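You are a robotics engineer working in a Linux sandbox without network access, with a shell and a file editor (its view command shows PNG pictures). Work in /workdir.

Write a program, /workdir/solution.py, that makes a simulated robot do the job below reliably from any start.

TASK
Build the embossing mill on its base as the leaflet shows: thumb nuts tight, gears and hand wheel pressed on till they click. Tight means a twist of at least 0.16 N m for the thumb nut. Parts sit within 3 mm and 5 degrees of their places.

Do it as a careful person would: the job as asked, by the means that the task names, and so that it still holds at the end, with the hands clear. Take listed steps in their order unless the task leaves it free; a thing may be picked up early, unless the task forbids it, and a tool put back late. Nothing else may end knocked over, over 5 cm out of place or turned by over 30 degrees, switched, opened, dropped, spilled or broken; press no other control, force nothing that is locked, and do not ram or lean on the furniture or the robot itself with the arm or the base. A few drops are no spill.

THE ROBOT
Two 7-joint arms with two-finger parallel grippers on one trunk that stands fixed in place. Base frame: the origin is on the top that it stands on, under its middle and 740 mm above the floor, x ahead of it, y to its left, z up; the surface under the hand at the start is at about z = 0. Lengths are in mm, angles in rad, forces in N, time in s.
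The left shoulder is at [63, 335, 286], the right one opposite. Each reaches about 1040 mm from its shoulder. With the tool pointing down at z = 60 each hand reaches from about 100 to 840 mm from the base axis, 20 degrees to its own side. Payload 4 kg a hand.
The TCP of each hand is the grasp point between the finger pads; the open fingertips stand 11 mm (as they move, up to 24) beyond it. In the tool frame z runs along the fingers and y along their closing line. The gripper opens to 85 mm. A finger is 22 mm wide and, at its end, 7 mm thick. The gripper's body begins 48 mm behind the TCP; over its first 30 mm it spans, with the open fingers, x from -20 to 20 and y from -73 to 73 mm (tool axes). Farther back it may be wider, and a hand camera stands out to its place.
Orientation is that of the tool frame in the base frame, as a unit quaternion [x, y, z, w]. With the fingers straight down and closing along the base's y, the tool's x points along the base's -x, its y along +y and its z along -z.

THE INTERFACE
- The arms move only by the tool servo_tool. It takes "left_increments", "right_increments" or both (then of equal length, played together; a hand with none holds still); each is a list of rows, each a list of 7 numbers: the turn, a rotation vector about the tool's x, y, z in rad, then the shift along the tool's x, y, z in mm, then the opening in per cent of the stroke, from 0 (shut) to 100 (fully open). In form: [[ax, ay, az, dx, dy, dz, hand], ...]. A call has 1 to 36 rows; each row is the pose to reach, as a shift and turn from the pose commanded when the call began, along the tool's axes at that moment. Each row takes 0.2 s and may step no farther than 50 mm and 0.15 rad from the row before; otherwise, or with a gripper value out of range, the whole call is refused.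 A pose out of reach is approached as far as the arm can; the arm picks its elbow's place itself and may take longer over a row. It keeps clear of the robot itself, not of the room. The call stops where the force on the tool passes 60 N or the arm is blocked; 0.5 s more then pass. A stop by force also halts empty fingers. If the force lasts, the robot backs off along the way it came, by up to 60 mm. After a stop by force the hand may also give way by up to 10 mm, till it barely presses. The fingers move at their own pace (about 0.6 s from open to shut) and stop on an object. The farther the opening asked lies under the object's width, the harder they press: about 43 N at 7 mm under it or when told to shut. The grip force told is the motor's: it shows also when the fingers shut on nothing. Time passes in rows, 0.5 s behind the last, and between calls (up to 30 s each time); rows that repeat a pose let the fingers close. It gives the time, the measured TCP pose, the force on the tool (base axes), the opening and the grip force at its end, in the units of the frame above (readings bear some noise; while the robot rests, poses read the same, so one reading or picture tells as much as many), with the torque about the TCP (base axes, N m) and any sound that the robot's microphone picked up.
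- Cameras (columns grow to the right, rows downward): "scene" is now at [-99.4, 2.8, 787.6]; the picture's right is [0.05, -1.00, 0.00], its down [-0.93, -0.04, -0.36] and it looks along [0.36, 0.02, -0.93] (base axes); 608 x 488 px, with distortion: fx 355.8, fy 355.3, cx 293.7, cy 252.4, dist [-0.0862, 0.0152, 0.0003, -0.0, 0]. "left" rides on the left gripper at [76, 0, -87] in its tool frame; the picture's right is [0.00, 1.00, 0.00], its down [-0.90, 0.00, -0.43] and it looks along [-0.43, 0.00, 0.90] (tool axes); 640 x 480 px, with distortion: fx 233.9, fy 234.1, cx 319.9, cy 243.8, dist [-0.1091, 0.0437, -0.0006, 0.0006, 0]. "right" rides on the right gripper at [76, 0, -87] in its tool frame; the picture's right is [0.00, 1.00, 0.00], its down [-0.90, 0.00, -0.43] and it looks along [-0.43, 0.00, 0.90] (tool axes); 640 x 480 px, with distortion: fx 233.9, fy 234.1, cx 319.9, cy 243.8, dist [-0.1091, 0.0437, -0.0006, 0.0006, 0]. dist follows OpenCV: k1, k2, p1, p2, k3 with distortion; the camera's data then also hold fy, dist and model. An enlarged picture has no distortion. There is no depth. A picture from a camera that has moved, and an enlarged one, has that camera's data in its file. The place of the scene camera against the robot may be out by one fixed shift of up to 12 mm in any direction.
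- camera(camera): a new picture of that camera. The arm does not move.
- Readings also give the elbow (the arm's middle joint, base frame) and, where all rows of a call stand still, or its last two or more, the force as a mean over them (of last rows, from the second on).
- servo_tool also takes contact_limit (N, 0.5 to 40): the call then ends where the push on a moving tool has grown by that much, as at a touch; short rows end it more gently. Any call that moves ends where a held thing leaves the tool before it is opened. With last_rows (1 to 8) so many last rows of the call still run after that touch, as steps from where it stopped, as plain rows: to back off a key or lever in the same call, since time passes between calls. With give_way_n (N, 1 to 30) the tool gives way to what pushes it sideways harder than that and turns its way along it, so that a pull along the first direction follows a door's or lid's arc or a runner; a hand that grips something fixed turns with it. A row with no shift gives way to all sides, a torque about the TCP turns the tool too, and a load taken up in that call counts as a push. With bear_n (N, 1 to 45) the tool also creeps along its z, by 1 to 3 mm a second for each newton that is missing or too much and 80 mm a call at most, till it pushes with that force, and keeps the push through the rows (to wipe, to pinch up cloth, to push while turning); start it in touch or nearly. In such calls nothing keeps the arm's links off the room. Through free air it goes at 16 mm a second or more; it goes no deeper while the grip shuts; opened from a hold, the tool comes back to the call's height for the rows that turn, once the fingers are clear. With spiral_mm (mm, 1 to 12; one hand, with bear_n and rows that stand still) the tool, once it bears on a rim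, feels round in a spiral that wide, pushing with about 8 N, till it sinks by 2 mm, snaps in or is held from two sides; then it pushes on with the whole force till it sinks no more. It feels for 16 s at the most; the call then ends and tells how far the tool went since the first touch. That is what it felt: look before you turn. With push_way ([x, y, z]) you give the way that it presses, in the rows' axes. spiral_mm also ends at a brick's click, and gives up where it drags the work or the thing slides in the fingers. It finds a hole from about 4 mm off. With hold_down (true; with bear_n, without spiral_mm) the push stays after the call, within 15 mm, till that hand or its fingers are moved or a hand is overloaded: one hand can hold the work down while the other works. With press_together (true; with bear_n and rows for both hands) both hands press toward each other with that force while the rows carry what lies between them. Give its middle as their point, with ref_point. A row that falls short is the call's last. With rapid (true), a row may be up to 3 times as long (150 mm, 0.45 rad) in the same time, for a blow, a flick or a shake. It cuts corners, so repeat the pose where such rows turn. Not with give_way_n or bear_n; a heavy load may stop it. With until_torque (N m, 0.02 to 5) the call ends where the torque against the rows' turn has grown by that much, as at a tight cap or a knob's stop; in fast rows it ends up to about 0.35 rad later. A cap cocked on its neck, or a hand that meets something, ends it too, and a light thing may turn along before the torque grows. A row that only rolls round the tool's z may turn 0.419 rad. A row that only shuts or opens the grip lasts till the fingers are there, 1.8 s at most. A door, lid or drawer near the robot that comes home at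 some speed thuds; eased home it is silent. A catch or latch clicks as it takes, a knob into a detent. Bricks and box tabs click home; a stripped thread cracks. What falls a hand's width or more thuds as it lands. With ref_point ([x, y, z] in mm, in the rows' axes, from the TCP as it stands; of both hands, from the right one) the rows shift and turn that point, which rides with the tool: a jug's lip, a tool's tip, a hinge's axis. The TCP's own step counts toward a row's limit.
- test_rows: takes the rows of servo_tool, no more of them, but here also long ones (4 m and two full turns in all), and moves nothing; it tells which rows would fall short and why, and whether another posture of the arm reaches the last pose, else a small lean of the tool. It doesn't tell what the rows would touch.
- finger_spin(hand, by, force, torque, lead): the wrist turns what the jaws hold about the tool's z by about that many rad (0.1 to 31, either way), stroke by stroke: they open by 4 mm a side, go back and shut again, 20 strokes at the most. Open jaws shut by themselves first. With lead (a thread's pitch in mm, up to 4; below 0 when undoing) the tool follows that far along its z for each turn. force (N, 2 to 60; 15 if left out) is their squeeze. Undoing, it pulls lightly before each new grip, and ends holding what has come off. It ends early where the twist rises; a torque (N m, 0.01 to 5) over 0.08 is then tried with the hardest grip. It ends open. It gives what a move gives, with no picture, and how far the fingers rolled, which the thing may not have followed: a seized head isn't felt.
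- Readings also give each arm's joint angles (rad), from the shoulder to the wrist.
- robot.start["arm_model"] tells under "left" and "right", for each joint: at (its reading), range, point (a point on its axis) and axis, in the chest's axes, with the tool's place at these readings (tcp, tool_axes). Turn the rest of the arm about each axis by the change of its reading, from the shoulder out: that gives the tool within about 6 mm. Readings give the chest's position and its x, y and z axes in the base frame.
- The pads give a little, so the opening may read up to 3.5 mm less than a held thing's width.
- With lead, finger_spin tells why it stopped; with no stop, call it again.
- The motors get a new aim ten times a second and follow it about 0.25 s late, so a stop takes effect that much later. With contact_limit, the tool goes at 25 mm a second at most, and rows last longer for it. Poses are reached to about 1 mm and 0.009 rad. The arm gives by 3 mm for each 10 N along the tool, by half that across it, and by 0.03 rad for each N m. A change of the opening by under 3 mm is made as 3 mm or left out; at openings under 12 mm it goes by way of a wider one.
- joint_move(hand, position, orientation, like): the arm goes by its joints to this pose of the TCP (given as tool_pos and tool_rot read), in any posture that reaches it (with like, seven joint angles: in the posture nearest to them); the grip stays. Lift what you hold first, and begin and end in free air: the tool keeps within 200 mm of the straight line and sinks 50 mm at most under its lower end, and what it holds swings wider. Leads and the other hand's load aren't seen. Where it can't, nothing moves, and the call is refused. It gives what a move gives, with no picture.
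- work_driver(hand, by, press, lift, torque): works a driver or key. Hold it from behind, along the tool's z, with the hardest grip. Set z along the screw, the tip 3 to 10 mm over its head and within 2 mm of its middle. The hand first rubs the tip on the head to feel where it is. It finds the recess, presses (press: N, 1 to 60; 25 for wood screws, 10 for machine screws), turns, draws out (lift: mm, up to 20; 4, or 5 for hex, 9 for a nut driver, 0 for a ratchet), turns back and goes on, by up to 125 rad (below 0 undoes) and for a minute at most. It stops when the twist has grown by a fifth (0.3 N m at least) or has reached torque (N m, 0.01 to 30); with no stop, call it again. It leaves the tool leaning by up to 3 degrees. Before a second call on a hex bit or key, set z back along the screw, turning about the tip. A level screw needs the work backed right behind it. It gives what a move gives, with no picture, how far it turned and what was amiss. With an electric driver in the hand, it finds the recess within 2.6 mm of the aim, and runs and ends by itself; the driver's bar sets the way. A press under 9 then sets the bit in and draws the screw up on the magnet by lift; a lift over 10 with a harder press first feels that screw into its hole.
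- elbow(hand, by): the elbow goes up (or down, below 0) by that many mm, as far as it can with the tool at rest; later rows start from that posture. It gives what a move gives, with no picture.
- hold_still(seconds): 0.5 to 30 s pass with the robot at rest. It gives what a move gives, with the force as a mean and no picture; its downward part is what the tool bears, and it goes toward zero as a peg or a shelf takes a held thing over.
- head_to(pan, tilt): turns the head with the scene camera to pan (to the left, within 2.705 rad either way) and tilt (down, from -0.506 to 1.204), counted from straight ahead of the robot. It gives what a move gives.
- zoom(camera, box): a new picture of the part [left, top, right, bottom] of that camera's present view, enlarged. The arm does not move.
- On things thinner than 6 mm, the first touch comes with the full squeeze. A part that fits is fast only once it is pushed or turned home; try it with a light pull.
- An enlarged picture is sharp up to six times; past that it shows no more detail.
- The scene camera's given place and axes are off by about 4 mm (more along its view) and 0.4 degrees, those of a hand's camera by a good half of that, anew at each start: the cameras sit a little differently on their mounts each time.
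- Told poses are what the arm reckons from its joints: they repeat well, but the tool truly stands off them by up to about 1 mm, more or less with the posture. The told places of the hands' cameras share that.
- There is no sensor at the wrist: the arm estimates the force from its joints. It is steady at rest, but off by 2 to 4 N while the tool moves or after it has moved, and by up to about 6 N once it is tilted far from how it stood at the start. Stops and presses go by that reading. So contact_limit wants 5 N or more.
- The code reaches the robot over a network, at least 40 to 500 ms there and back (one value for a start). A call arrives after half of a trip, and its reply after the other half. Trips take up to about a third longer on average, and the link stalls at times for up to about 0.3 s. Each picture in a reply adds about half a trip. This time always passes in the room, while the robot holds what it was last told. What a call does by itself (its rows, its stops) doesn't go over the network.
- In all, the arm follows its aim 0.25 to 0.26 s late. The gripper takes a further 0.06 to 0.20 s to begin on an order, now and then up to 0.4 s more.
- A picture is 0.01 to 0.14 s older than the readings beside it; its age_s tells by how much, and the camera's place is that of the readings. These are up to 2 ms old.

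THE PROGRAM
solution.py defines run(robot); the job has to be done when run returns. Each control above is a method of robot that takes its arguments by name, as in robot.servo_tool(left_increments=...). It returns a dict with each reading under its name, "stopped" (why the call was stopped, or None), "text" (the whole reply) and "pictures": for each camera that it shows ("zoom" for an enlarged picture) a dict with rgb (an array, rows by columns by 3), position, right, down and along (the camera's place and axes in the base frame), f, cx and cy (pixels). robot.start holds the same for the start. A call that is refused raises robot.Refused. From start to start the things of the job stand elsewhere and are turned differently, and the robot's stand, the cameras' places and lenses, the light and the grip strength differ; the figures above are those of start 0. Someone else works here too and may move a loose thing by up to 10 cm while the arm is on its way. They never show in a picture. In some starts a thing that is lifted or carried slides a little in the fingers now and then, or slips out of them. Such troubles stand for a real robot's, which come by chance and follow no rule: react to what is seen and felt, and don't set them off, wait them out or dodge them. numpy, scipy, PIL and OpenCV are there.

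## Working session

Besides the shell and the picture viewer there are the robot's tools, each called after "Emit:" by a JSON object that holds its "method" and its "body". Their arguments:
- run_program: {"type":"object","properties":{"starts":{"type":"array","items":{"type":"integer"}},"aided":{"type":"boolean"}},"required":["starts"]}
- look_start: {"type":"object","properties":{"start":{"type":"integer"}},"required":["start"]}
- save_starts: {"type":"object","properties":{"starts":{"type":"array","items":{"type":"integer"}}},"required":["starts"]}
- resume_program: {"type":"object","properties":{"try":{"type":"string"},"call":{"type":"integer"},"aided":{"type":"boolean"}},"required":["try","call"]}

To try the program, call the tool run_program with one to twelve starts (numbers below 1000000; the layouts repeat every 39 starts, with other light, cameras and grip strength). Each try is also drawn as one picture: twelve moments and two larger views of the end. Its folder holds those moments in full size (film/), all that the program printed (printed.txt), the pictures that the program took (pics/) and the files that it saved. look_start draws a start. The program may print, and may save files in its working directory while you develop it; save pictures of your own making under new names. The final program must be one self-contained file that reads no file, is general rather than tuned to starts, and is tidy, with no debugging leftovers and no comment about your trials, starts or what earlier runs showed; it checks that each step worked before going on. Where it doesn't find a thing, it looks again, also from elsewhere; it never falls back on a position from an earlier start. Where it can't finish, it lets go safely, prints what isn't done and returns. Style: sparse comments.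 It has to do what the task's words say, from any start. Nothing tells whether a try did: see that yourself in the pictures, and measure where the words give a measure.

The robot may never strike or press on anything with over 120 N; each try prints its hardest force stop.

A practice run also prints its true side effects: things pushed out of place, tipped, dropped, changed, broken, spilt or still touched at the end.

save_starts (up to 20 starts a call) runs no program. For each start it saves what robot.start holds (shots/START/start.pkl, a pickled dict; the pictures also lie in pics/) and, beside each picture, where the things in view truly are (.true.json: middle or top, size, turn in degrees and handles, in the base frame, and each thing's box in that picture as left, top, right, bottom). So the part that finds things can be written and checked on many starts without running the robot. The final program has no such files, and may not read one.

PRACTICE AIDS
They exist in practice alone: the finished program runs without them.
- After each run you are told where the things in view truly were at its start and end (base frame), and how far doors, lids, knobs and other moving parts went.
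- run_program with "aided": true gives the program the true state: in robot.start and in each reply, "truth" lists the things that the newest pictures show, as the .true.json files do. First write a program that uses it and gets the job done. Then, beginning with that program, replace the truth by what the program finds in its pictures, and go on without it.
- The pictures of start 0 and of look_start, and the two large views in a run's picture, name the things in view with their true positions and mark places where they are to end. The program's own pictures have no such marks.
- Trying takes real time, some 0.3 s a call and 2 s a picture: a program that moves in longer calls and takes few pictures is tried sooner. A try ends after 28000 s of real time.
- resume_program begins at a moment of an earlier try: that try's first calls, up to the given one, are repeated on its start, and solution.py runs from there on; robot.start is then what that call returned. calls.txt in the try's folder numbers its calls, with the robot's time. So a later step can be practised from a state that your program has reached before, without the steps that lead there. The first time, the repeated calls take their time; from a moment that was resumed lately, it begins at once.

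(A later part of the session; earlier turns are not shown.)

```bash
cd /workdir && cat src/30_parts.py src/40_detect.py
```

```text
# ---------------------------------------------------------------- the kit
# Mill frame: origin under the middle of the base, x along the feed, y along the rollers, the gears at -y.

PLATE, POST_TOP, PEG_TOP, LOWER_AXIS, UPPER_AXIS, TOOTH = 14.0, 144.0, 34.0, 54.0, 94.0, 2 * pi / 22
POSTS = [(x, y) for y in (70, -70) for x in (30, -30)]
TRIANGLE = np.array([[0, -94, PLATE], [8, -85, PLATE], [-8, -85, PLATE]])
HALF_TURN = [np.eye(4), turn(Z * pi)]


def rolls(axis, n):
    return [turn(axis * 2 * pi * k / n) for k in range(n)]


class Pinch:
    """Two opposite faces, or lines, that the pads can take: their middle, closing axis, width and extent."""

    def __init__(self, middle, axis, width, half, pose=np.eye(4)):
        grid = np.stack(np.meshgrid(*[spaced(-h, h, 1.5) for h in half]), -1).reshape(-1, 3)
        self.points, self.axis, self.width = carry(pose, grid + middle), pose[:3, :3] @ axis, width


def box_pinches(solid):
    return [Pinch(solid.mid, axis, 2 * solid.half @ axis, solid.half * (1 - axis)) for axis in np.eye(3) if solid.half @ axis < 36]


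def disc_pinches(radius, z, flat):
    middle, half = Z * np.mean(z), (z[1] - z[0]) / 2
    across = [Pinch(middle, Y, 2 * radius, (flat, 0, half), T) for T in rolls(Z, 24)[:12]]
    return across + [Pinch(middle, Z, 2 * half, (0.7 * radius, 0.7 * radius, 0))]


class Kind:
    """A sort of part. twins: turns that leave it as good on its seat; rests: how it can lie, the usual way first;
    span: the turn after which it looks the same lying so; entry: its way out of the seat until it is free;
    drop: how far above the seat it may be let go."""

    def __init__(self, name, colour, shape, pinches=(), twins=HALF_TURN, rests=(), span=pi, entry=0.0, drop=0.0, trim='steel',
                 lookalikes=HALF_TURN[:1]):
        self.name, self.colour, self.trim, self.shape, self.pinches = name, colour, trim, shape, pinches
        self.twins, self.span, self.entry, self.drop, self.lookalikes = twins, span, entry, drop, lookalikes
        self.rests = []
        for vector in [0 * Z, *rests]:
            T = turn(vector) @ shift(-shape.mid)
            self.rests.append(shift(0, 0, -carry(T, shape.corners)[:, 2].min()) @ T)

    def height(self, pose):
        return max(carry(pose, s.corners())[:, 2].max() for s in self.shape.solids if s.painted)


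def bar(name, colour, height, grooves, flips, **more):
    body = Solid(42, 10, (0, height))
    cuts = [rod(4.7, (0, height), x) for x in (-30, 30)] + [axle(6.3, 10, z) for z in grooves]
    lips = [segment((x, -10, z), (x, 10, z), 2, 1.5) for x in (-6.3, 6.3) for z in grooves]
    twins = HALF_TURN + [shift(0, 0, height) @ turn(X * pi) @ T for T in HALF_TURN if flips]
    rests = [X * pi / 2] + [X * pi] * (not flips) + [Y * pi / 2] * (height > 10)
    return Kind(name, colour, Shape([body], cuts, lips), box_pinches(body), twins, rests, **more)


def roller(name, colour, end, **more):
    ends = [axle(6, (59, 83), painted=False), axle(6, (-83, -59), painted=False), axle(4.5, (-end, -83), painted=False)]
    pinches = [Pinch(0 * X, X, 31, (0, 45, 0))]
    return Kind(name, colour, Shape([axle(15.5, 59)] + ends), pinches, [np.eye(4)], span=2 * pi, lookalikes=HALF_TURN, **more)


def gear(name, colour):
    angles = (np.arange(22)[:, None] * TOOTH + [-0.09, -0.035, 0.035, 0.09]).ravel()
    rim = np.tile([18, 21.5, 21.5, 18], 22)[:, None] * np.c_[np.cos(angles), np.sin(angles), 0 * angles]
    shape = Shape([rod(21.3, (0, 12), edged=False)], [rod(4.9, (0, 12))], [polygon(rim + Z * z, 2) for z in (0, 12)])
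    twins = rolls(Z, 24)
    return Kind(name, colour, shape, disc_pinches(21.4, (0, 12), 4.5), twins, span=TOOTH, lookalikes=rolls(Z, 44)[:2])


def base_shape():
    solids = [Solid(79.6, 94.6, (0, PLATE))]
    for x, y in POSTS:
        a, b = np.sign([x, y])
        solids += [rod(4, (PLATE, POST_TOP - 2), x, y, painted=False), rod(2.9, (POST_TOP - 2, POST_TOP), x, y, painted=False),
                   rod(4, (PLATE, PEG_TOP - 3), 50 * a, 36 * b, painted=False), rod(5, (PLATE, 16), 68 * a, 83 * b, painted=False)]
    return Shape(solids, step=3)


TABLE_TOP, HANDLE = Solid(27, 57, (48, 55)), Solid(7, 25, (8, 32), painted=False)
BASE = Kind('base', 'white', base_shape())
LEAFLET = Shape([Solid((0, 25), 211, (0, 297), edged=False), Solid((25, 110), 150, (50, 200), edged=False)])
FEED_TABLE = Kind('feed table', 'grey', Shape([TABLE_TOP, Solid(6, 48, (24, 48)), Solid(14, 48, (0, 24))], step=3),
                  box_pinches(TABLE_TOP)[:1] + box_pinches(Solid(14, 48, (0, 24)))[:1], entry=PEG_TOP - PLATE, drop=2)
CHEEK = bar('side cheek', 'green', 40, [40], False, entry=POST_TOP - PLATE, drop=8)
WHITE_BEARING = bar('white bearing', 'white', 40, [0, 40], True, entry=POST_TOP - 54, drop=4)
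BLACK_BEARING = bar('black bearing', 'black', 18, [0], False, entry=POST_TOP - 94, drop=12)
PAD = bar('pressure pad', 'red', 8, [], True, entry=POST_TOP - 112, drop=4)
PLAIN_ROLLER = roller('plain roller', 'steel', 113, entry=22, drop=22)
PATTERNED_ROLLER = roller('patterned roller', 'brass', 95, entry=16, drop=2)
BRIDGE = Kind('top bridge', 'green', Shape([Solid(42, 82, (0, 8)), HANDLE], [rod(4.7, (0, 8), x, y) for x, y in POSTS], step=3),
              box_pinches(HANDLE)[:1], entry=POST_TOP - 120, drop=2, trim='black')
NUT = Kind('thumb nut', 'brass', Shape([rod(12.8, (6, 18)), rod(10, (0, 6))], [rod(4.35, (0, 18))]),
           disc_pinches(12.8, (6, 18), 2), rolls(Z, 24), [X * pi], span=0.01, entry=POST_TOP - 128)
YELLOW_GEAR, BLUE_GEAR = gear('yellow gear', 'yellow'), gear('blue gear', 'blue')
WHEEL = Kind('hand wheel', 'pink', Shape([rod(28, (4, 18)), rod(9, (0, 4)), rod(3.7, (18, 24), 19, edged=False, painted=False),
                                          rod(6.8, (24, 40), 19, painted=False)], [rod(4.9, (0, 18))]),
             disc_pinches(28, (4, 18), 3), rolls(Z, 24), span=2 * pi, entry=18, trim='black')
YELLOW_GEAR.entry, BLUE_GEAR.entry = 12, 30


def on_shaft(y, z):
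    return shift(0, y, z) @ turn(X * pi / 2)


STEPS = [
    (FEED_TABLE, [shift(x, 0, PLATE) for x in (50, -50)]),
    (CHEEK, [shift(0, y, PLATE) for y in (70, -70)]),
    (PLAIN_ROLLER, [shift(0, 0, LOWER_AXIS)]),
    (WHITE_BEARING, [shift(0, y, 54) for y in (70, -70)]),
    (PATTERNED_ROLLER, [shift(0, 0, UPPER_AXIS)]),
    (BLACK_BEARING, [shift(0, y, 94) for y in (70, -70)]),
    (PAD, [shift(0, y, 112) for y in (70, -70)]),
    (BRIDGE, [shift(0, 0, 120)]),
    (NUT, [shift(x, y, 128) for x, y in POSTS]),
    (YELLOW_GEAR, [on_shaft(-83, UPPER_AXIS)]),
    (BLUE_GEAR, [on_shaft(-83, LOWER_AXIS)]),
    (WHEEL, [on_shaft(-95, LOWER_AXIS)]),
]
CRADLE_HEIGHT = 6.0
CRADLE = Shape([Solid(54, y, (0, z), edged=False) for y, z in ((52, CRADLE_HEIGHT), ((34, 46), 9), ((-46, -34), 9))])
for cradled in (PLAIN_ROLLER, PATTERNED_ROLLER):
    cradled.rests = [shift(0, 0, 15.5 + CRADLE_HEIGHT), shift(0, 0, 15.5)]


# ---------------------------------------------------------------- finding things

# Ranges of lightness, redness and blueness, as logarithms of the ratio to the bench top's own colour.
COLOURS = {
    'bench': ((-0.9, 0.3), (-0.05, 0.05), (-0.04, 0.05)),
    'white': ((0.15, 1.2), (0.07, 0.22), (-0.24, -0.09)),
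    'grey': ((-0.25, 0.42), (0.09, 0.22), (-0.16, -0.04)),
    'steel': ((-0.35, 0.65), (0.09, 0.24), (-0.2, -0.04)),
    'black': ((-2.5, -0.2), (0.09, 0.25), (-0.18, -0.02)),
    'green': ((-0.9, 0.5), (-0.55, -0.15), (-0.3, -0.08)),
    'red': ((-1.8, 0.0), (0.75, 1.8), (-0.35, -0.03)),
    'brass': ((-0.9, 0.4), (0.22, 0.5), (-1.3, -0.5)),
    'yellow': ((-0.3, 0.7), (0.2, 0.55), (-1.9, -0.6)),
    'blue': ((-1.2, 0.0), (-0.7, -0.15), (0.22, 0.8)),
    'pink': ((-0.9, 0.3), (0.5, 1.1), (0.03, 0.4)),
}


def shades(rgb):
    log = np.log(rgb + 8)
    return np.stack([log[..., 1], log[..., 0] - log[..., 1], log[..., 2] - log[..., 1]], -1)


def paint(mask, view, corners, value):
    if (carry(inv(view.pose), corners)[:, 2] > 5).any():
        pixels = np.clip(view.project(corners), -2e4, 2e4)
        cv2.fillConvexPoly(mask, cv2.convexHull(np.round(pixels * 4).astype(np.int32)), value, shift=2)


class Colours:
    """Tells for each pixel of a view how well it goes with each colour."""

    def __init__(self, view, over_bench):
        self.view, self.over_bench, self.masks = view, over_bench, {}
        shade = shades(view.image)
        some = shade[self.free(0) > 0][::7] if self.free(0).sum() > 500 else shade[::5, ::5].reshape(-1, 3)
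        blueness = some[:, 2] - some[:, 1]
        shade -= np.median(some[blueness >= min(np.median(blueness), np.percentile(blueness, 85) - 0.05)], 0)
        miss = {}
        for name, ranges in COLOURS.items():
            lo, hi = np.array(ranges, np.float32).T
            off = np.maximum(np.maximum(lo - shade, shade - hi), 0) / np.float32([0.12, 0.035, 0.035])
            miss[name] = norm(off, axis=-1)
        least = np.min(list(miss.values()), 0)
        self.fits = {name: np.exp(-(m - least) ** 2) for name, m in miss.items()}

    def free(self, height):
        """The pixels through which a thing of this height on the bench could be seen."""
        level = int(np.ceil(height / 20)) * 20
        if level not in self.masks:
            pixels = np.stack(np.meshgrid(*[spaced(4, n - 5, 5) for n in self.view.size]), -1)
            points = self.view.ground(pixels.reshape(-1, 2), level)
            seen = self.over_bench(points)
            seen[seen] = self.view.shows(points[seen])
            self.masks[level] = cv2.resize(np.float32(seen.reshape(pixels.shape[:2])), tuple(self.view.size), interpolation=cv2.INTER_NEAREST)
        return self.masks[level]

    def layers(self, kind, free):
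        return cv2.merge([self.fits[kind.colour], free, free * (1 - self.fits[kind.trim])])

    def stencil(self, shape, pose, zoom, corner, size):
        """Weights over the painted faces, the bare ends and the band round the outline, in a window of the shrunken view."""
        window = self.view.window(zoom, corner)
        faces, whole = np.zeros((2, size, size), np.uint8)
        for solid in sorted(shape.solids, key=lambda s: carry(pose, s.mid)[2]):
            corners = carry(pose, solid.corners())
            paint(whole, window, corners, 1)
            paint(faces, window, corners, int(solid.painted))
            if solid.painted:
                on_side = solid.axis is not None and abs(pose[2, solid.axis]) < 0.7
                paint(faces, window, corners[(corners[:, 2] > corners[:, 2].max() - 3) | on_side], 4)
        band = cv2.dilate(whole, np.ones((7, 7), np.uint8)) - whole
        return [np.float32(m / max(m.sum(), 1)) for m in (faces, whole * (faces == 0), band)]

    def matches(self, kind, rest, near, reach):
        """Poses in which the part, lying in this rest, would explain the patches of its colour; the best first."""
        view, shape = self.view, kind.shape
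        middle, free = carry(rest, shape.mid), self.free(kind.height(rest))
        zoom = min(1.0, norm(near - view.eye) / view.f / np.clip(shape.radius / 30, 1.0, 2.5))
        layers = cv2.resize(self.layers(kind, free), None, fx=zoom, fy=zoom, interpolation=cv2.INTER_AREA)
        rows, columns = np.nonzero(cv2.blur(layers[..., 0] * layers[..., 1], (5, 5)) > 0.8)
        spots = view.ground((np.c_[columns, rows] + 0.5) / zoom - 0.5, middle[2])
        spots = spots[norm(spots[:, :2] - near[:2], axis=1) < reach]
        cell, yaws, found = max(50.0, shape.radius), spaced(0, kind.span, max(0.1, 8 / shape.radius)), []
        while len(spots):
            spot = spots[norm(spots - spots[0], axis=1) < cell].mean(0)
            spots = spots[1:][norm(spots[1:] - spot, axis=1) > cell]
            scale = zoom * view.f / ((spot - view.eye) @ view.pose[:3, 2])
            half, play = int(1.3 * shape.radius * scale) + 6, int(cell * scale)
            corner = np.round((view.project(spot) + 0.5) * zoom - 0.5).astype(int) - half
            hit, seen, wrong = cv2.split(cv2.warpAffine(layers, np.c_[np.eye(2), play - corner], (2 * (half + play) + 1,) * 2))
            hit = hit * seen + (0.2 + 0.5 * hit) * (1 - seen)
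            scores = []
            for yaw in yaws:
                faces, ends, band = self.stencil(shape, shift(spot * (1, 1, 0)) @ turn(Z * yaw) @ rest, zoom, corner, 2 * half + 1)
                score = cv2.matchTemplate(hit, faces - band, cv2.TM_CCORR)
                scores.append(score - 0.3 * cv2.matchTemplate(wrong, ends, cv2.TM_CCORR) if ends.any() else score)
            best, which = np.max(scores, 0), np.argmax(scores, 0)
            while best.max() > 0.25:
                row, column = np.unravel_index(best.argmax(), best.shape)
                place = view.ground(view.project(spot) + (np.array([column, row]) - play) / zoom, middle[2])
                found.append((best[row, column], place, yaws[which[row, column]]))
                cv2.circle(best, (int(column), int(row)), int(max(20, 0.6 * shape.radius) * scale), 0, -1)
        distinct = []
        for score, place, yaw in sorted(found, key=lambda f: -f[0]):
            if all(norm(place - other) > max(20, 0.6 * shape.radius) for _, other, _ in distinct):
                distinct.append((score, place, yaw))
        return [(score, shift(place * (1, 1, 0)) @ turn(Z * yaw) @ rest) for score, place, yaw in distinct]

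    def score(self, kind, pose):
        """How well the colour fills the outline and stops at it, and the share of the part that is in sight."""
        view, shape = self.view, kind.shape
        spot, free = carry(pose, shape.mid), self.free(kind.height(pose))
        zoom = min(1.0, norm(spot - view.eye) / view.f / 1.2)
        half = int(1.3 * shape.radius * zoom * view.f / max((spot - view.eye) @ view.pose[:3, 2], 60)) + 6
        corner = np.round((view.project(spot) + 0.5) * zoom - 0.5).astype(int) - half
        faces, ends, band = self.stencil(shape, pose, zoom, corner, 2 * half + 1)
        M = np.c_[zoom * np.eye(2), (zoom - 1) / 2 - corner]
        hit, seen, wrong = cv2.split(cv2.warpAffine(self.layers(kind, free), M, faces.shape))
        share = (seen * faces).sum()
        inside, outside = (hit * seen * faces).sum() / max(share, 0.01), (hit * (0.6 + 0.4 * seen) * band).sum()
        return inside - outside - 0.3 * (wrong * ends).sum(), share
```

```bash
cd /workdir && cat src/50_arm.py src/60_world.py
```

```text
# ---------------------------------------------------------------- the robot's build

def fingertip(gap):
    """How far the fingers reach past the TCP at this opening."""
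    return np.sqrt(57.5 ** 2 - (gap / 2 - 5.5) ** 2) - 33


@functools.lru_cache(None)
def hand_shape(gap):
    g, tip = gap / 2, fingertip(gap)
    finger = [(11, (g, g + 7.5), (tip - 38, tip)), (7.5, (g, g + 13.5), (tip - 40, tip - 7)), (14, (g, g + 33), (tip - 60, tip - 40)),
              (19.5, (0, g + 13), (-80, tip - 43)), (14, (g, g / 2 + 53), (-66, tip - 56)), (14, (0, 69), (-98, -56 - g / 4))]
    boxes = finger + [(x, (-b, -a), z) for x, (a, b), z in finger]
    boxes += [(20, 42, (-95, -48)), (30, 38, (-95, -79)), ((-58, -30), 20, (-122, -79)), ((62, 102), 16, (-120, -89)),
              ((30, 90), 12, (-122, -104)), ((30, 86), 46, (-172, -141))]
    return Shape([Solid(*box, edged=False) for box in boxes] + [rod(39, (-150, -95), edged=False), rod(47, (-175, -141), edged=False)])


COLUMN = Shape([rod(48, (0, 240), edged=False), rod(66, (230, 335), edged=False), Solid((-72, 0), 44, (0, 90), edged=False)])


def mast(pan):
    T = turn(Z * pan)
    return [(block(47, 47, (0, 100), 2), T), (block((-75, 82), 28, (92, 118)), T), (block((-200, -50), 70, (650, 850)), T),
            strut(carry(T, (-10, 0, 100)), carry(T, (-138, 0, 660)), 32)]


def zyz(R):
    """Both sets of angles about z, y and z that make up each rotation."""
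    a = np.c_[np.arctan2(R[:, 1, 2], R[:, 0, 2]), np.arccos(np.clip(R[:, 2, 2], -1, 1)), np.arctan2(R[:, 2, 1], -R[:, 2, 0])]
    return a, a * (1, -1, 1) + (pi, 0, pi)


class Chain:
    """An arm's kinematics; joint angles come in rows."""

    def __init__(self, model, chest):
        self.at, (self.lo, self.hi) = np.array(model['at']), np.array(model['range']).T
        self.point, axis = carry(chest, model['point']), unit(np.array(model['axis'])) @ chest[:3, :3].T
        self.axis, self.cross = axis, np.array([np.cross(np.eye(3), a) for a in axis])
        self.tool = chest @ frame(Rotation.from_matrix(np.array(model['tool_axes']).T).as_matrix(), model['tcp'])
        upright, P, A = (a[0] for a in self.fk(np.zeros(7)))
        self.upright, self.sign = upright[:3, :3], np.sign(A.sum(1))
        self.shoulder = np.r_[P[0, :2], P[1, 2]]
        self.upper, self.fore, self.hand = P[3, 2] - P[1, 2], P[5, 2] - P[3, 2], upright[2, 3] - P[5, 2]

    def fk(self, q):
        q = np.atleast_2d(q) - self.at
        steps = np.eye(3) + np.sin(q)[..., None, None] * self.cross + (1 - np.cos(q))[..., None, None] * (self.cross @ self.cross)
        R, t, P, A = np.eye(3), 0, np.empty((len(q), 7, 3)), np.empty((len(q), 7, 3))
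        for i in range(7):
            P[:, i], A[:, i] = R @ self.point[i] + t, R @ self.axis[i]
            R = R @ steps[:, i]
            t = P[:, i] - R @ self.point[i]
        T = np.tile(np.eye(4), (len(q), 1, 1))
        T[:, :3, :3], T[:, :3, 3] = R, t
        return T @ self.tool, P, A

    def reach(self, q, goal, steps=2):
        """The nearest joint angles for the goal, which is how the arm itself follows a row, and the miss that is left."""
        for k in range(steps + 1):
            T, P, A = self.fk(q)
            miss = np.c_[(goal[:3, 3] - T[:, :3, 3]) / 300, rotvec(goal[:3, :3] @ T[:, :3, :3].transpose(0, 2, 1))]
            if k == steps:
                return q, 300 * norm(miss, axis=1)
            J = np.concatenate([np.cross(A, T[:, None, :3, 3] - P) / 300, A], 2)
            step = (J @ np.linalg.solve(J.transpose(0, 2, 1) @ J + 1e-4 * np.eye(6), miss[..., None]))[..., 0]
            q = q + step * np.minimum(1, 0.5 / (np.abs(step).max(1, keepdims=True) + 1e-9))

    def follow(self, q, poses):
        """Joint angles along the poses, for each of the first postures; nan from where the arm cannot follow."""
        track = [np.atleast_2d(q)]
        alive = np.ones(len(track[0]), bool)
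        for pose in poses:
            q = np.full_like(track[0], np.nan)
            if alive.any():
                ahead, miss = self.reach(track[-1][alive], pose)
                good = (miss < 1.5) & self.within(ahead) & (np.abs(ahead - track[-1][alive]).max(1) < 0.6)
                alive[alive] = good
                q[alive] = ahead[good]
            track.append(q)
        return np.stack(track, 1)

    def within(self, q):
        return ((q > self.lo + 0.05) & (q < self.hi - 0.05)).all(-1) & (q[..., 3] > 0.3)

    def postures(self, goal):
        """Joint angles for the goal with the elbow up or swung aside, and the swing of each."""
        wrist = goal[:3, 3] - self.hand * goal[:3, 2] - self.shoulder
        bend = (wrist @ wrist - self.upper ** 2 - self.fore ** 2) / (2 * self.upper * self.fore)
        if not np.cos(self.hi[3]) < bend < 0.97:
            return np.zeros((0, 7)), np.zeros(0)
        bend = np.arccos(bend)
        lean = np.arctan2(norm(wrist[:2]), wrist[2]) - np.arctan2(self.fore * np.sin(bend), self.upper + self.fore * np.cos(bend))
        swings = np.array([0, 0.2, -0.2, 0.45, -0.45, 0.75, -0.75, 1.1, -1.1])
        upper = Rotation.from_rotvec(np.outer(swings, unit(wrist))) * Rotation.from_euler('ZY', [np.arctan2(wrist[1], wrist[0]), lean])
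        fore = (upper * Rotation.from_rotvec(Y * bend)).inv().as_matrix() @ goal[:3, :3] @ self.upright.T
        q = np.vstack([np.c_[a, np.full(len(a), bend), b] for a in zyz(upper.as_matrix()) for b in zyz(fore)]) * self.sign
        q, swings = (q + pi) % (2 * pi) - pi, np.tile(swings, 4)
        usual = (np.abs(q[:, 2]) < 2.4) & (np.abs(q[:, 4]) < 2.6)
        if not usual.any():
            return np.zeros((0, 7)), np.zeros(0)
        q, miss = self.reach(q[usual], goal, 3)
        good = (miss < 1) & self.within(q)
        return q[good], np.abs(swings[usual][good])

    def clearance(self, q, obstacles):
        """The room that is left round the links, up to 60 mm, for joint angles of any shape."""
        T, P, _ = self.fk(np.nan_to_num(q.reshape(-1, 7)))
        joints = np.stack([P[:, 1], P[:, 3], P[:, 5], P[:, 6]], 1)
        along = np.r_[np.linspace(0.4, 1, 5), np.linspace(1.15, 2, 7), np.linspace(2.3, 2.9, 3)]
        link, part = np.minimum(along.astype(int), 2), (along - np.minimum(along.astype(int), 2))[:, None]
        points = joints[:, link] * (1 - part) + joints[:, link + 1] * part
        room = np.minimum(distances(points, obstacles, 110), points[..., 2]).min(1) - 50
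        own = norm(points[:, 7:] - np.clip(points[:, 7:], self.shoulder * (1, 1, 0), self.shoulder), axis=2).min(1) - 105
        return np.where(np.isnan(q[..., 0]), -1, np.minimum(room, own).reshape(q.shape[:-1]))

    def swing(self, q):
        """How far the elbow is swung from its highest place."""
        P = self.fk(q)[1][0]
        along = unit(P[5] - P[1])
        return np.arccos(np.clip(unit(np.cross(along, P[3] - P[1])) @ unit(np.cross(along, Z)), -1, 1))

    def column(self):
        return COLUMN, shift(self.shoulder * (1, 1, 0))

    def links(self, q):
        P = self.fk(q)[1][0]
        return [strut(P[1], P[3] + 45 * unit(P[3] - P[1]), 58), strut(P[3], P[5] + 40 * unit(P[5] - P[3]), 52), strut(P[5], P[6], 47)]


def line(start, *ends, step=48.0):
    """Poses along straight moves from start through the ends, as rows may take them."""
    poses = []
    for end in ends:
        n = max(norm(end[:3, 3] - start[:3, 3]) / step, norm(rotvec(inv(start) @ end)) / 0.14)
        n = int(np.ceil(n - 1e-4))
        poses += [between(start, end, k / n) for k in range(1, n + 1)]
        start = end
    return poses


def upright(yaw, tilt=0.0):
    """The tool pointing down, its fingers swung by tilt to the camera's side."""
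    return turn(Z * yaw) @ turn(Y * (pi + tilt))


# ---------------------------------------------------------------- what stands where

class Thing:
    def __init__(self, kind, pose, eye=None):
        self.kind, self.pose, self.eye = kind, pose, eye
        self.seat, self.score = None, 0.0

    @property
    def body(self):
        return self.kind.shape, self.pose

    @property
    def middle(self):
        return carry(self.pose, self.kind.shape.mid)

    @property
    def points(self):
        return carry(self.pose, self.kind.shape.skin)

    def overlap(self, bodies):
        return -distances(self.points, bodies, 1).min()

    def in_line_with(self, other):
        """The share of this thing's picture that the other one covers, in front of it or behind."""
        beyond = self.eye + 2 * (self.points[::5] - self.eye)
        return other.kind.shape.hides(carry(inv(other.pose), beyond), carry(inv(other.pose), self.eye), 0).mean()


def lying(views, kind, pose, spread, others=()):
    """The pose of a thing on the bench, moved onto its edges."""
    reaches = [r for r in (6, 4, 2.5) if r <= spread] + [2, 1.5, 1, 0.7]
    return fit_pose(views, kind.shape, pose, [spread, spread, 0.6, 0.003, 0.003, 0.15], reaches, others=others)


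class World:
    def __init__(self, pan):
        self.mast, self.room, self.furniture, self.things = mast(pan), [], [], []
        self.mill, self.bench = np.eye(4), np.array([[-300, -800], [900, 800]])

    def over_bench(self, points, margin=0.0):
        local = carry(inv(self.mill), points)[..., :2]
        return ((local > self.bench[0] + margin) & (local < self.bench[1] - margin)).all(-1)

    @property
    def loose(self):
        return [t for t in self.things if t.seat is None]

    @property
    def built(self):
        return [(BASE.shape, self.mill)] + [t.body for t in self.things if t.seat is not None]

    def wanted(self, kind):
        return sum(len(seats) for k, seats in STEPS if k is kind) - sum(t.kind is kind and t.seat is not None for t in self.things)

    def obstacles(self, but=None):
        return self.room + self.mast + self.furniture + [(BASE.shape, self.mill)] + [t.body for t in self.things if t is not but]

    def find_base(self, view):
        colours = Colours(view, self.over_bench)
        found = []
        for _, pose in colours.matches(BASE, np.eye(4), 300 * X, 500)[:4]:
            pose = fit_pose([view], BASE.shape, pose, [8, 8, 8, 0.005, 0.005, 0.1], [8, 6, 4, 3, 2])
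            found.append((colours.score(BASE, pose)[0] + edge_score(view, BASE.shape, pose)[0], pose))
        score, pose = max(found, key=lambda f: f[0], default=(0, None))
        if score < 0.8:
            raise Trouble('the base is not to be seen')
        return pose

    def face_triangle(self, views):
        patch = (TRIANGLE + TRIANGLE.mean(0)) / 2
        redness = [max(shades(v.sample(v.project(carry(self.mill @ T, patch))[None]))[..., 1].mean() for v in views) for T in HALF_TURN]
        self.mill = self.mill @ HALF_TURN[int(np.argmax(redness))]

    def find_room(self, view):
        """The bench's edges, the walls behind it and beside the gears, and the leaflet that leans behind the mill."""
        self.bench = np.array([[-500, -900], [700, 900]])
        colours = Colours(view, self.over_bench)
        blue = cv2.erode(np.uint8((colours.fits['bench'] * colours.free(0)) > 0.8), np.ones((3, 3), np.uint8))
        _, labels, stats, _ = cv2.connectedComponentsWithStats(blue)
        rows, columns = np.nonzero(np.isin(labels, 1 + np.flatnonzero(stats[1:, 4] > 0.15 * stats[1:, 4].max())))
        spots = carry(inv(self.mill), view.ground(np.c_[columns, rows], self.mill[2, 3]))[:, :2]
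        self.set_room(np.percentile(spots, [0.15, 99.85], axis=0) + [[-5], [5]])
        rim = np.array([(0, y, 0) for y in spaced(-205, 205, 10)] + [(0, y, z) for y in (-210, 210) for z in spaced(5, 125, 6)])
        out = np.where(rim[:, 2:] == 0, -Z, np.sign(rim[:, 1:2]) * Y)
        known = colours.free(0)
        bare = colours.fits['bench'] * known + 0.5 * (1 - known)

        def contrast(T):
            pixels = np.float32(view.project(carry(T, [rim + 6 * out, rim - 6 * out])))
            return np.subtract(*cv2.remap(bare, pixels, None, cv2.INTER_LINEAR).mean(1))

        places = [self.mill @ shift(x, y, 0) @ turn(Y * pi / 6) for x in range(200, 320, 4) for y in range(-160, 161, 4)]
        self.furniture = [(LEAFLET, max(places, key=contrast))]

    def set_room(self, bench):
        self.bench = (front, right), (back, left) = bench
        walls = [((back, back + 500), 2000, 2000), (2000, (right - 500, right), 2000)]
        next_bench = [((200, back), (left + 40, 2000), (0, 290)), ((front, back), (left + 20, 2000), (0, 60))]
        self.room = [(block(*bounds), self.mill) for bounds in walls + next_bench]

    def candidates(self, view, near, reach, fallen):
        colours, found = Colours(view, functools.partial(self.over_bench, margin=8)), []
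        fixed = self.furniture + self.mast[:1] + self.built
        for kind in (k for k, _ in STEPS if self.wanted(k)):
            rests = kind.rests if kind in fallen else kind.rests[:1]
            guesses = sorted((m for rest in rests for m in colours.matches(kind, rest, near, reach)), key=lambda m: -m[0])
            guesses = [pose @ T for _, pose in guesses[:(self.wanted(kind) + 2) * len(rests)] for T in kind.lookalikes]
            guesses += [t.pose for t in self.loose if t.kind is kind]
            for pose in guesses:
                if norm((carry(pose, kind.shape.mid) - near)[:2]) > reach or np.less(colours.score(kind, pose), (0.15, 0.3)).any():
                    continue
                thing = Thing(kind, lying([view], kind, pose, 4), view.eye)
                (colour, share), (edges, _) = colours.score(kind, thing.pose), edge_score(view, *thing.body)
                thing.score = (colour + edges) * min(1, 0.4 + 0.7 * share)
                if colour > 0.3 and edges > 0.3 and thing.overlap(fixed) < 4.4:
                    found.append(thing)
        stale = [t for t in self.loose if norm((t.middle - near)[:2]) < reach - 10 and colours.score(t.kind, t.pose)[1] > 0.7]
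        return found, stale

    def update(self, views, near, reach, fallen=()):
        """Takes in the loose things that the views show within reach of a place."""
        results = [self.candidates(view, near, reach, fallen) for view in views]
        seen = []
        for thing in sorted((t for found, _ in results for t in found), key=lambda t: -t.score):
            room = sum(t.kind is thing.kind for t in seen) < self.wanted(thing.kind)
            if room and thing.score > 0.85 and thing.overlap([t.body for t in seen]) < 3 and all(thing.in_line_with(t) < 0.6 for t in seen):
                seen.append(thing)
        stale = [t for _, gone in results for t in gone]
        keep = [t for t in self.things if t.seat is not None or (t not in stale and t.overlap([s.body for s in seen]) < 3)]
        self.things = keep + seen
        return seen
```

```bash
cd /workdir && cat src/70_motion.py src/80_plan.py
```

```text
# ---------------------------------------------------------------- moving and looking

LINK_ROOM, TRAVEL_ROOM = 12.0, 15.0


class Slipped(Trouble):
    """The held part has left the fingers."""


class Link:
    """The robot and its newest readings."""

    def __init__(self, robot):
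        self.robot, self.readings = robot, dict(robot.start)

    def __call__(self, control, **arguments):
        try:
            reply = getattr(self.robot, control)(**{k: np.asarray(v).tolist() for k, v in arguments.items()})
        except self.robot.Refused as refusal:
            raise Trouble(f'{control} was refused: {refusal}')
        self.readings.update(reply)
        return reply


class Camera:
    def __init__(self, link, name):
        picture = link.readings['pictures'][name]
        self.link, self.name, self.mount, self.correction = link, name, camera_frame(picture), np.eye(4)
        self.matrix = np.array([[picture['f'], 0, picture['cx']], [0, picture['fy'], picture['cy']], [0, 0, 1]])
        self.dist, self.size = np.array(picture['dist']), np.array(picture['rgb'].shape[1::-1])

    def view(self, points=None, blockers=(), carrier=np.eye(4)):
        """An enlarged picture that takes in the points as far as it can, or the whole field."""
        lo, hi = np.zeros(2), self.size
        if points is not None:
            local = carry(inv(carrier @ self.mount), points)
            local[:, 2] = np.maximum(local[:, 2], 0.55 * norm(local[:, :2], axis=1))
            pixels = cv2.projectPoints(local, 0 * Z, 0 * Z, self.matrix, self.dist)[0][:, 0]
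            lo, hi = np.clip([pixels.min(0), pixels.max(0)], 0, self.size)
            extent = self.size * np.clip(((hi - lo) / self.size).max(), 1 / 6, 1)
            lo = np.clip((lo + hi - extent) / 2, 0, self.size - extent)
            hi = lo + extent
        picture = self.link('zoom', camera=self.name, box=np.r_[lo, hi].astype(int))['pictures']['zoom']
        return View(picture, self.correction, blockers)


def round_about(centre, radius):
    angles = spaced(0, 2 * pi, 0.5)
    return centre + radius * np.c_[np.cos(angles), np.sin(angles), 0 * angles]


def raised(pose, level):
    return shift(0, 0, max(0.0, level - pose[2, 3])) @ pose


def sweep_room(points, poses, obstacles, limit):
    """The least distance from the obstacles and from the bench top, for points that ride along the poses."""
    cloud = np.vstack([carry(T, points) for T in poses])
    return distances(cloud, obstacles, limit).min(), cloud[:, 2].min()


class Arm:
    def __init__(self, link, side, world):
        start = link.readings
        self.link, self.side, self.world, self.other = link, side, world, None
        self.chain = Chain(start['arm_model'][side], frame(np.array(start['chest axes']).T, start['chest position']))
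        self.camera = Camera(link, side)
        self.camera.mount = inv(self.tool) @ self.camera.mount
        self.opening, self.load, self.held, self.parked = 85.0, None, None, False

    def read(self, what):
        return np.array(self.link.readings[f'{self.side}_{what}'])

    @property
    def tool(self):
        return frame(Rotation.from_quat(self.read('tool_rot')).as_matrix(), self.read('tool_pos'))

    @property
    def q(self):
        return self.read('joint angles')

    @property
    def gap(self):
        return float(np.clip(self.read('finger_gap'), 0, 85))

    def bodies(self):
        return [self.chain.column(), *self.chain.links(self.q), (hand_shape(round(self.gap)), self.tool)]

    def obstacles(self, but=None, whole=True):
        """What this arm has to keep off; unless whole, the other arm is taken to be out of the way."""
        return self.world.obstacles(but or self.load) + (self.other.bodies() if whole else [self.other.chain.column()])

    def look(self, points, mill=True):
        blockers = self.bodies() + self.other.bodies() + self.world.mast + self.world.furniture + self.world.built * mill
        return self.camera.view(points, blockers, self.tool)

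    def viewpoint(self, target, turned, distance):
        pose = shift(target) @ turned
        return pose @ shift(-self.camera.mount[:3, 3] - distance * unit(Z - 0.25 * X))

    def play(self, poses, opening=None, settle=0, **options):
        """Runs through the poses; tells whether the last was reached. Only with options may the arm stop early."""
        self.opening, self.parked = self.opening if opening is None else min(opening, 85.0), False
        poses = list(poses) or [self.tool]
        poses += poses[-1:] * settle
        for first in range(0, len(poses), 36):
            steps = [inv(self.tool) @ T for T in poses[first:first + 36]]
            rows = [np.r_[rotvec(T), T[:3, 3], max(self.opening, 0) / 0.85] for T in steps]
            reply = self.link('servo_tool', **{f'{self.side}_increments': rows}, **options)
            self.check_load()
            if reply['stopped']:
                break
        off = inv(self.tool) @ poses[-1]
        reached = norm(off[:3, 3]) < 4 and norm(rotvec(off)) < 0.04
        if not reached and not options:
            raise Trouble(f'the {self.side} arm fell short: {reply["stopped"]}')
        return reached and not reply['stopped']

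    def check_load(self):
        if self.load is not None:
            self.load.pose = self.tool @ self.held
            if self.gap < self.opening + 1.5:
                raise Slipped(f'the {self.load.kind.name} left the fingers')

    def straight(self, *ends, step=45.0, **options):
        return self.play(line(self.tool, *ends, step=step), **options)

    def grip(self, opening):
        self.play([], opening, contact_limit=40)

    def tool_path(self, start, end):
        """Rows that follow the tool as the joints go evenly from one posture to the other."""
        t = np.linspace(0, 1, 30)
        T = self.chain.fk(start + np.outer(t, end - start))[0]
        turns = norm(rotvec(inv(T[:-1]) @ T[1:]), axis=1)
        rows = np.r_[0, np.cumsum(np.maximum(norm(np.diff(T[:, :3, 3], axis=0), axis=1) / 44, turns / 0.13) + 1e-6)]
        t = np.interp(np.linspace(0, rows[-1], int(rows[-1]) + 2), rows, t)
        return list(self.chain.fk(start + np.outer(t[1:-1], end - start))[0])

    def options(self, first, then, obstacles):
        """Postures at the first pose from which the arm can go straight on through the others, and what each costs."""
        q, swing = self.chain.postures(first)
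        if not len(q):
            return q, swing
        room = self.chain.clearance(self.chain.follow(q, line(first, *then, step=60)), obstacles).min(1)
        cost = swing + np.maximum(45 - room, 0) / 40 + np.maximum(np.abs(q[:, [0, 4, 6]]) - 2.6, 0).sum(1)
        return q[room > LINK_ROOM], cost[room > LINK_ROOM]

    def route(self, goal, then, gap):
        """A free way to the goal that leaves the moves after it open: poses up, over and down, and joint angles if rows won't do."""
        chain, obstacles, fallback = self.chain, self.obstacles(), None
        solid = obstacles + [chain.column()]
        body = np.vstack([hand_shape(round(g)).skin[::5] for g in {self.gap, gap}])
        if self.load is not None:
            body = np.vstack([body, carry(self.held, self.load.kind.shape.skin[::3])])
        for level in (0, 150, 200, 250, 320, 420):
            start, end = raised(self.tool, level), raised(goal, level)
            if 0 < level < min(self.tool[2, 3], goal[2, 3]):
                continue
            up, down = line(self.tool, start), line(end, goal)
            rise = chain.follow(self.q, up)[0]
            if np.isnan(rise).any() or min(sweep_room(body, [start, end], solid, 20)) < TRAVEL_ROOM:
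                continue
            postures, costs = self.options(end, [goal, *then], obstacles)
            costs = costs + 0.5 * np.abs(postures - rise[-1]).max(1)
            for q in postures[np.argsort(costs)[:4]]:
                over = line(start, *self.tool_path(rise[-1], q), end)
                if min(sweep_room(body, over + [end], solid, 20)) < TRAVEL_ROOM:
                    continue
                track = chain.follow(rise[-1], over + down + line(goal, *then, step=60))[0]
                least = min(LINK_ROOM, chain.clearance(rise[-1:], obstacles)[0] - 2)
                if chain.clearance(track, obstacles).min() > max(least, -0.5) and chain.swing(track[len(over)]) < chain.swing(q) + 0.6:
                    return up + over + down, None
                if fallback is None and chain.clearance(np.linspace(rise[-1], q, 15), obstacles).min() > least:
                    fallback = up, q
            if fallback and level >= 250:
                break
        if fallback is None:
            raise Trouble(f'the {self.side} arm has no free way')
        return fallback

    def travel(self, goal, then=(), opening=None):
        poses, posture = self.route(goal, then, opening or self.gap)
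        if posture is not None:
            self.play(poses, opening)
            stages = int(np.abs(posture - self.q)[:6].max() / 1.3) + 1
            for q in np.linspace(self.q, posture, stages + 1)[1:]:
                T = self.chain.fk(q)[0][0]
                self.link('joint_move', hand=self.side, position=T[:3, 3], orientation=Rotation.from_matrix(T[:3, :3]).as_quat(), like=q)
                self.check_load()
            poses = line(self.tool, goal)
        self.play(poses, opening, settle=2)

    def park(self):
        """Stands the arm up, above the other one's work and out of the head's view."""
        inward = -np.sign(self.chain.shoulder[1])
        for bearing, lean in itertools.product((0.0, 0.5 * inward, -0.5 * inward), (-0.1, 0.1)):
            if not self.parked:
                q = np.r_[bearing * self.chain.sign[0], lean, 0, 0.9, 0, 1.2, np.clip(self.q[6], -2.2, 2.2)]
                goal = self.chain.fk(q)[0][0]
                if len(self.options(goal, [], self.obstacles())[0]):
                    self.travel(goal)
                    self.parked = True


# ---------------------------------------------------------------- choosing a grasp

TILTS = np.radians([0, 10, -10, 20, -20, 29, -29, 37, -37, 45, -45, 53, -53])
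SLIDES, BITES = np.array([0, 3, -3, 6, -6, 9, -9, 15, -15, 22, -22, 30, -30.0]), np.array([19, 14, 10, 6, 2.5])
LOOK_HEIGHT, HOVER, RELEASE_SPARE = 85.0, 9.0, 7.0
Grasp = collections.namedtuple('Grasp', 'cost pose width centred')
Plan = collections.namedtuple('Plan', 'cost arm thing grasp opening seat twin release')


def grasps(kind, pose):
    """Tool poses, in the part's own frame, that take it from above as it lies; the soundest first."""
    found, back, centre = [], inv(pose), carry(pose, kind.shape.mid)
    floor = max(0.0, carry(pose, kind.shape.corners)[:, 2].min()) + 1.5
    for pinch in kind.pinches:
        axis, points = pose[:3, :3] @ pinch.axis, carry(pose, pinch.points)
        if abs(axis[2]) > 0.35:
            continue
        middle, full = points.mean(0), None
        for tilt, y in itertools.product(TILTS, (axis, -axis)):
            z = unit(y * y[2] - Z)
            R = np.c_[np.cross(y, z), y, z] @ turn(Y * tilt)[:3, :3]
            u, _, w = ((points - middle) @ R).T
            under = np.abs(u - SLIDES[:, None]) < 10.6
            first = np.where(under, w, 1e3).min(1)
            lowest = middle[2] + SLIDES * R[2, 0] - 11 * abs(R[2, 0]) - (pinch.width / 2 + 14) * abs(R[2, 1]) - floor
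            depth = np.minimum(first[:, None] + BITES, lowest[:, None] / -R[2, 2])
            held = under[:, None] & (w < depth[..., None])
            count = held.sum(-1)
            full = full or count[0, 2]
            mean_u, mean_w = (held @ v / np.maximum(count, 1) for v in (u, w))
            lever = (middle + mean_u[..., None] * R[:, 0] + mean_w[..., None] * R[:, 2] - centre) @ np.cross(y, z)
            cost = abs(tilt) + np.abs(lever) / 12 + np.abs(mean_u - SLIDES[:, None]) / 20
            cost += np.maximum(8 - (depth - mean_w), 0) / 8 + 1.5 * np.maximum(1 - count / max(full, 1), 0)
            cost[(count < 0.3 * max(full, 1)) | (depth - mean_w < 1.8) | (np.diff(depth, prepend=np.inf) == 0)] = np.inf
            for i, j in np.argwhere(cost < min(cost.min() + 2.5 - 3 * min(abs(tilt), 0.7), 9)):
                tool = frame(R, middle + SLIDES[i] * R[:, 0] + (depth[i, j] - fingertip(pinch.width)) * R[:, 2])
                found.append(Grasp(cost[i, j], back @ tool, pinch.width, tilt == 0 and i == 0))
    return sorted(found, key=lambda g: g.cost)


class Planner:
    """Weighs ways for one arm to bring one thing to one of several places."""

    def __init__(self, arm, thing):
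        self.arm, self.thing, self.kind, self.known = arm, thing, thing.kind, {}
        self.obstacles = arm.obstacles(but=thing, whole=False)
        self.solid = self.obstacles + [arm.chain.column()]

    def remembered(self, function, pose, grain, *more):
        key = function.__name__, np.round(pose[:3] / (0.02, 0.02, 0.02, grain) + 0.013).astype(int).tobytes(), *more
            self.known[key] = function(pose, *more)

    def strain(self, pose, way):
        """The least cost of a posture that brings the tool down to the pose, the last stretch along the way."""
        before = shift(way) @ pose
        costs = self.arm.options(raised(before, 200), [before, pose], self.obstacles)[1]
        return costs.min(initial=np.inf)

    def room(self, poses, gap, more=()):
        room, lowest = sweep_room(hand_shape(round(gap)).skin, poses, self.solid + list(more), 8)
        return room if lowest > 0.5 else -1

    def pick(self, grasp):
        """The cost of taking the thing so, and the opening to come with."""
        tool = self.thing.pose @ grasp.pose
        cost = self.remembered(self.strain, tool, 25, (0, 0, LOOK_HEIGHT))
        if cost == np.inf:
            return cost, None
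        best = np.inf, None
        for spare in (16, 8):
            gap = min(grasp.width + spare, 85)
            room = self.room([tool], gap)
            if room > 1.5 and self.room([tool], gap, [self.thing.body]) > 1.5:
                room = min(room, self.room([shift(0, 0, h) @ tool for h in (10, 22, 36, 55, 80, 110, 150)], gap))
                if room > 1.5:
                    best = min(best, (cost + 0.2 * max(6 - room, 0) + (16 - spare) / 20, gap), key=lambda b: b[0])
                if room >= 6:
                    break
        return best

    def place(self, tool, width, axis, entry, drop):
        """The cost of leaving the thing with this pose of the tool, and how far short of it the fingers have to let go."""
        axis, gap = np.array(axis), width + RELEASE_SPARE
        strain = self.remembered(self.strain, tool, 25, tuple(np.round(axis * (entry + HOVER)))) if tool[2, 2] < 0.05 else np.inf
        if strain == np.inf or self.room([shift(axis * drop) @ tool], gap) < 1:
            return np.inf, None
        release = 0.0
        while (room := self.room([shift(axis * release) @ tool], gap)) < 1:
            release = min(drop, release + max(1.2 - room, 0.7))
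        way = [shift(axis * h) @ tool for h in np.r_[np.arange(release + 8, entry, 16), entry + HOVER]]
        if self.room(way + [shift(0, 0, h) @ way[-1] for h in (25, 60, 110)], gap) < 1:
            return np.inf, None
        return strain + 0.06 * release + 0.1 * max(3 - room, 0), release

    def placing(self, grasp, seats, twins, entry, drop):
        """The cheapest (cost, seat, twin, release) for a grasp."""
        best = np.inf, None, None, None
        for seat, twin in itertools.product(seats, twins):
            tool = seat @ twin @ grasp.pose
            cost, release = self.remembered(self.place, tool, 0.7, grasp.width, tuple(np.round(seat[:3, 2], 3)), entry, drop)
            cost += 0.3 * abs(tool[2, 1]) + 0.03 * norm(rotvec(inv(tool) @ self.thing.pose @ grasp.pose))
            if cost < best[0]:
                best = cost, seat, twin, release
        return best

    def plan(self, seats, twins, entry, drop, bound=np.inf, centred=False):
        best, now = None, self.arm.tool
        for grasp in grasps(self.kind, self.thing.pose):
            if grasp.cost >= bound:
                break
            tool = self.thing.pose @ grasp.pose
            cost = grasp.cost + 0.1 * norm(rotvec(inv(now) @ tool)) * (not self.arm.parked)
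            if cost >= bound or (centred and not grasp.centred) or self.remembered(self.strain, tool, 25, (0, 0, LOOK_HEIGHT)) == np.inf:
                continue
            there, *where = self.placing(grasp, seats, twins, entry, drop)
            if cost + there < bound:
                here, opening = self.pick(grasp)
                if cost + there + here < bound:
                    best = Plan(cost + there + here, self.arm, self.thing, grasp, opening, *where)
                    bound = min(best.cost, grasp.cost + 1.0)
        return best
```

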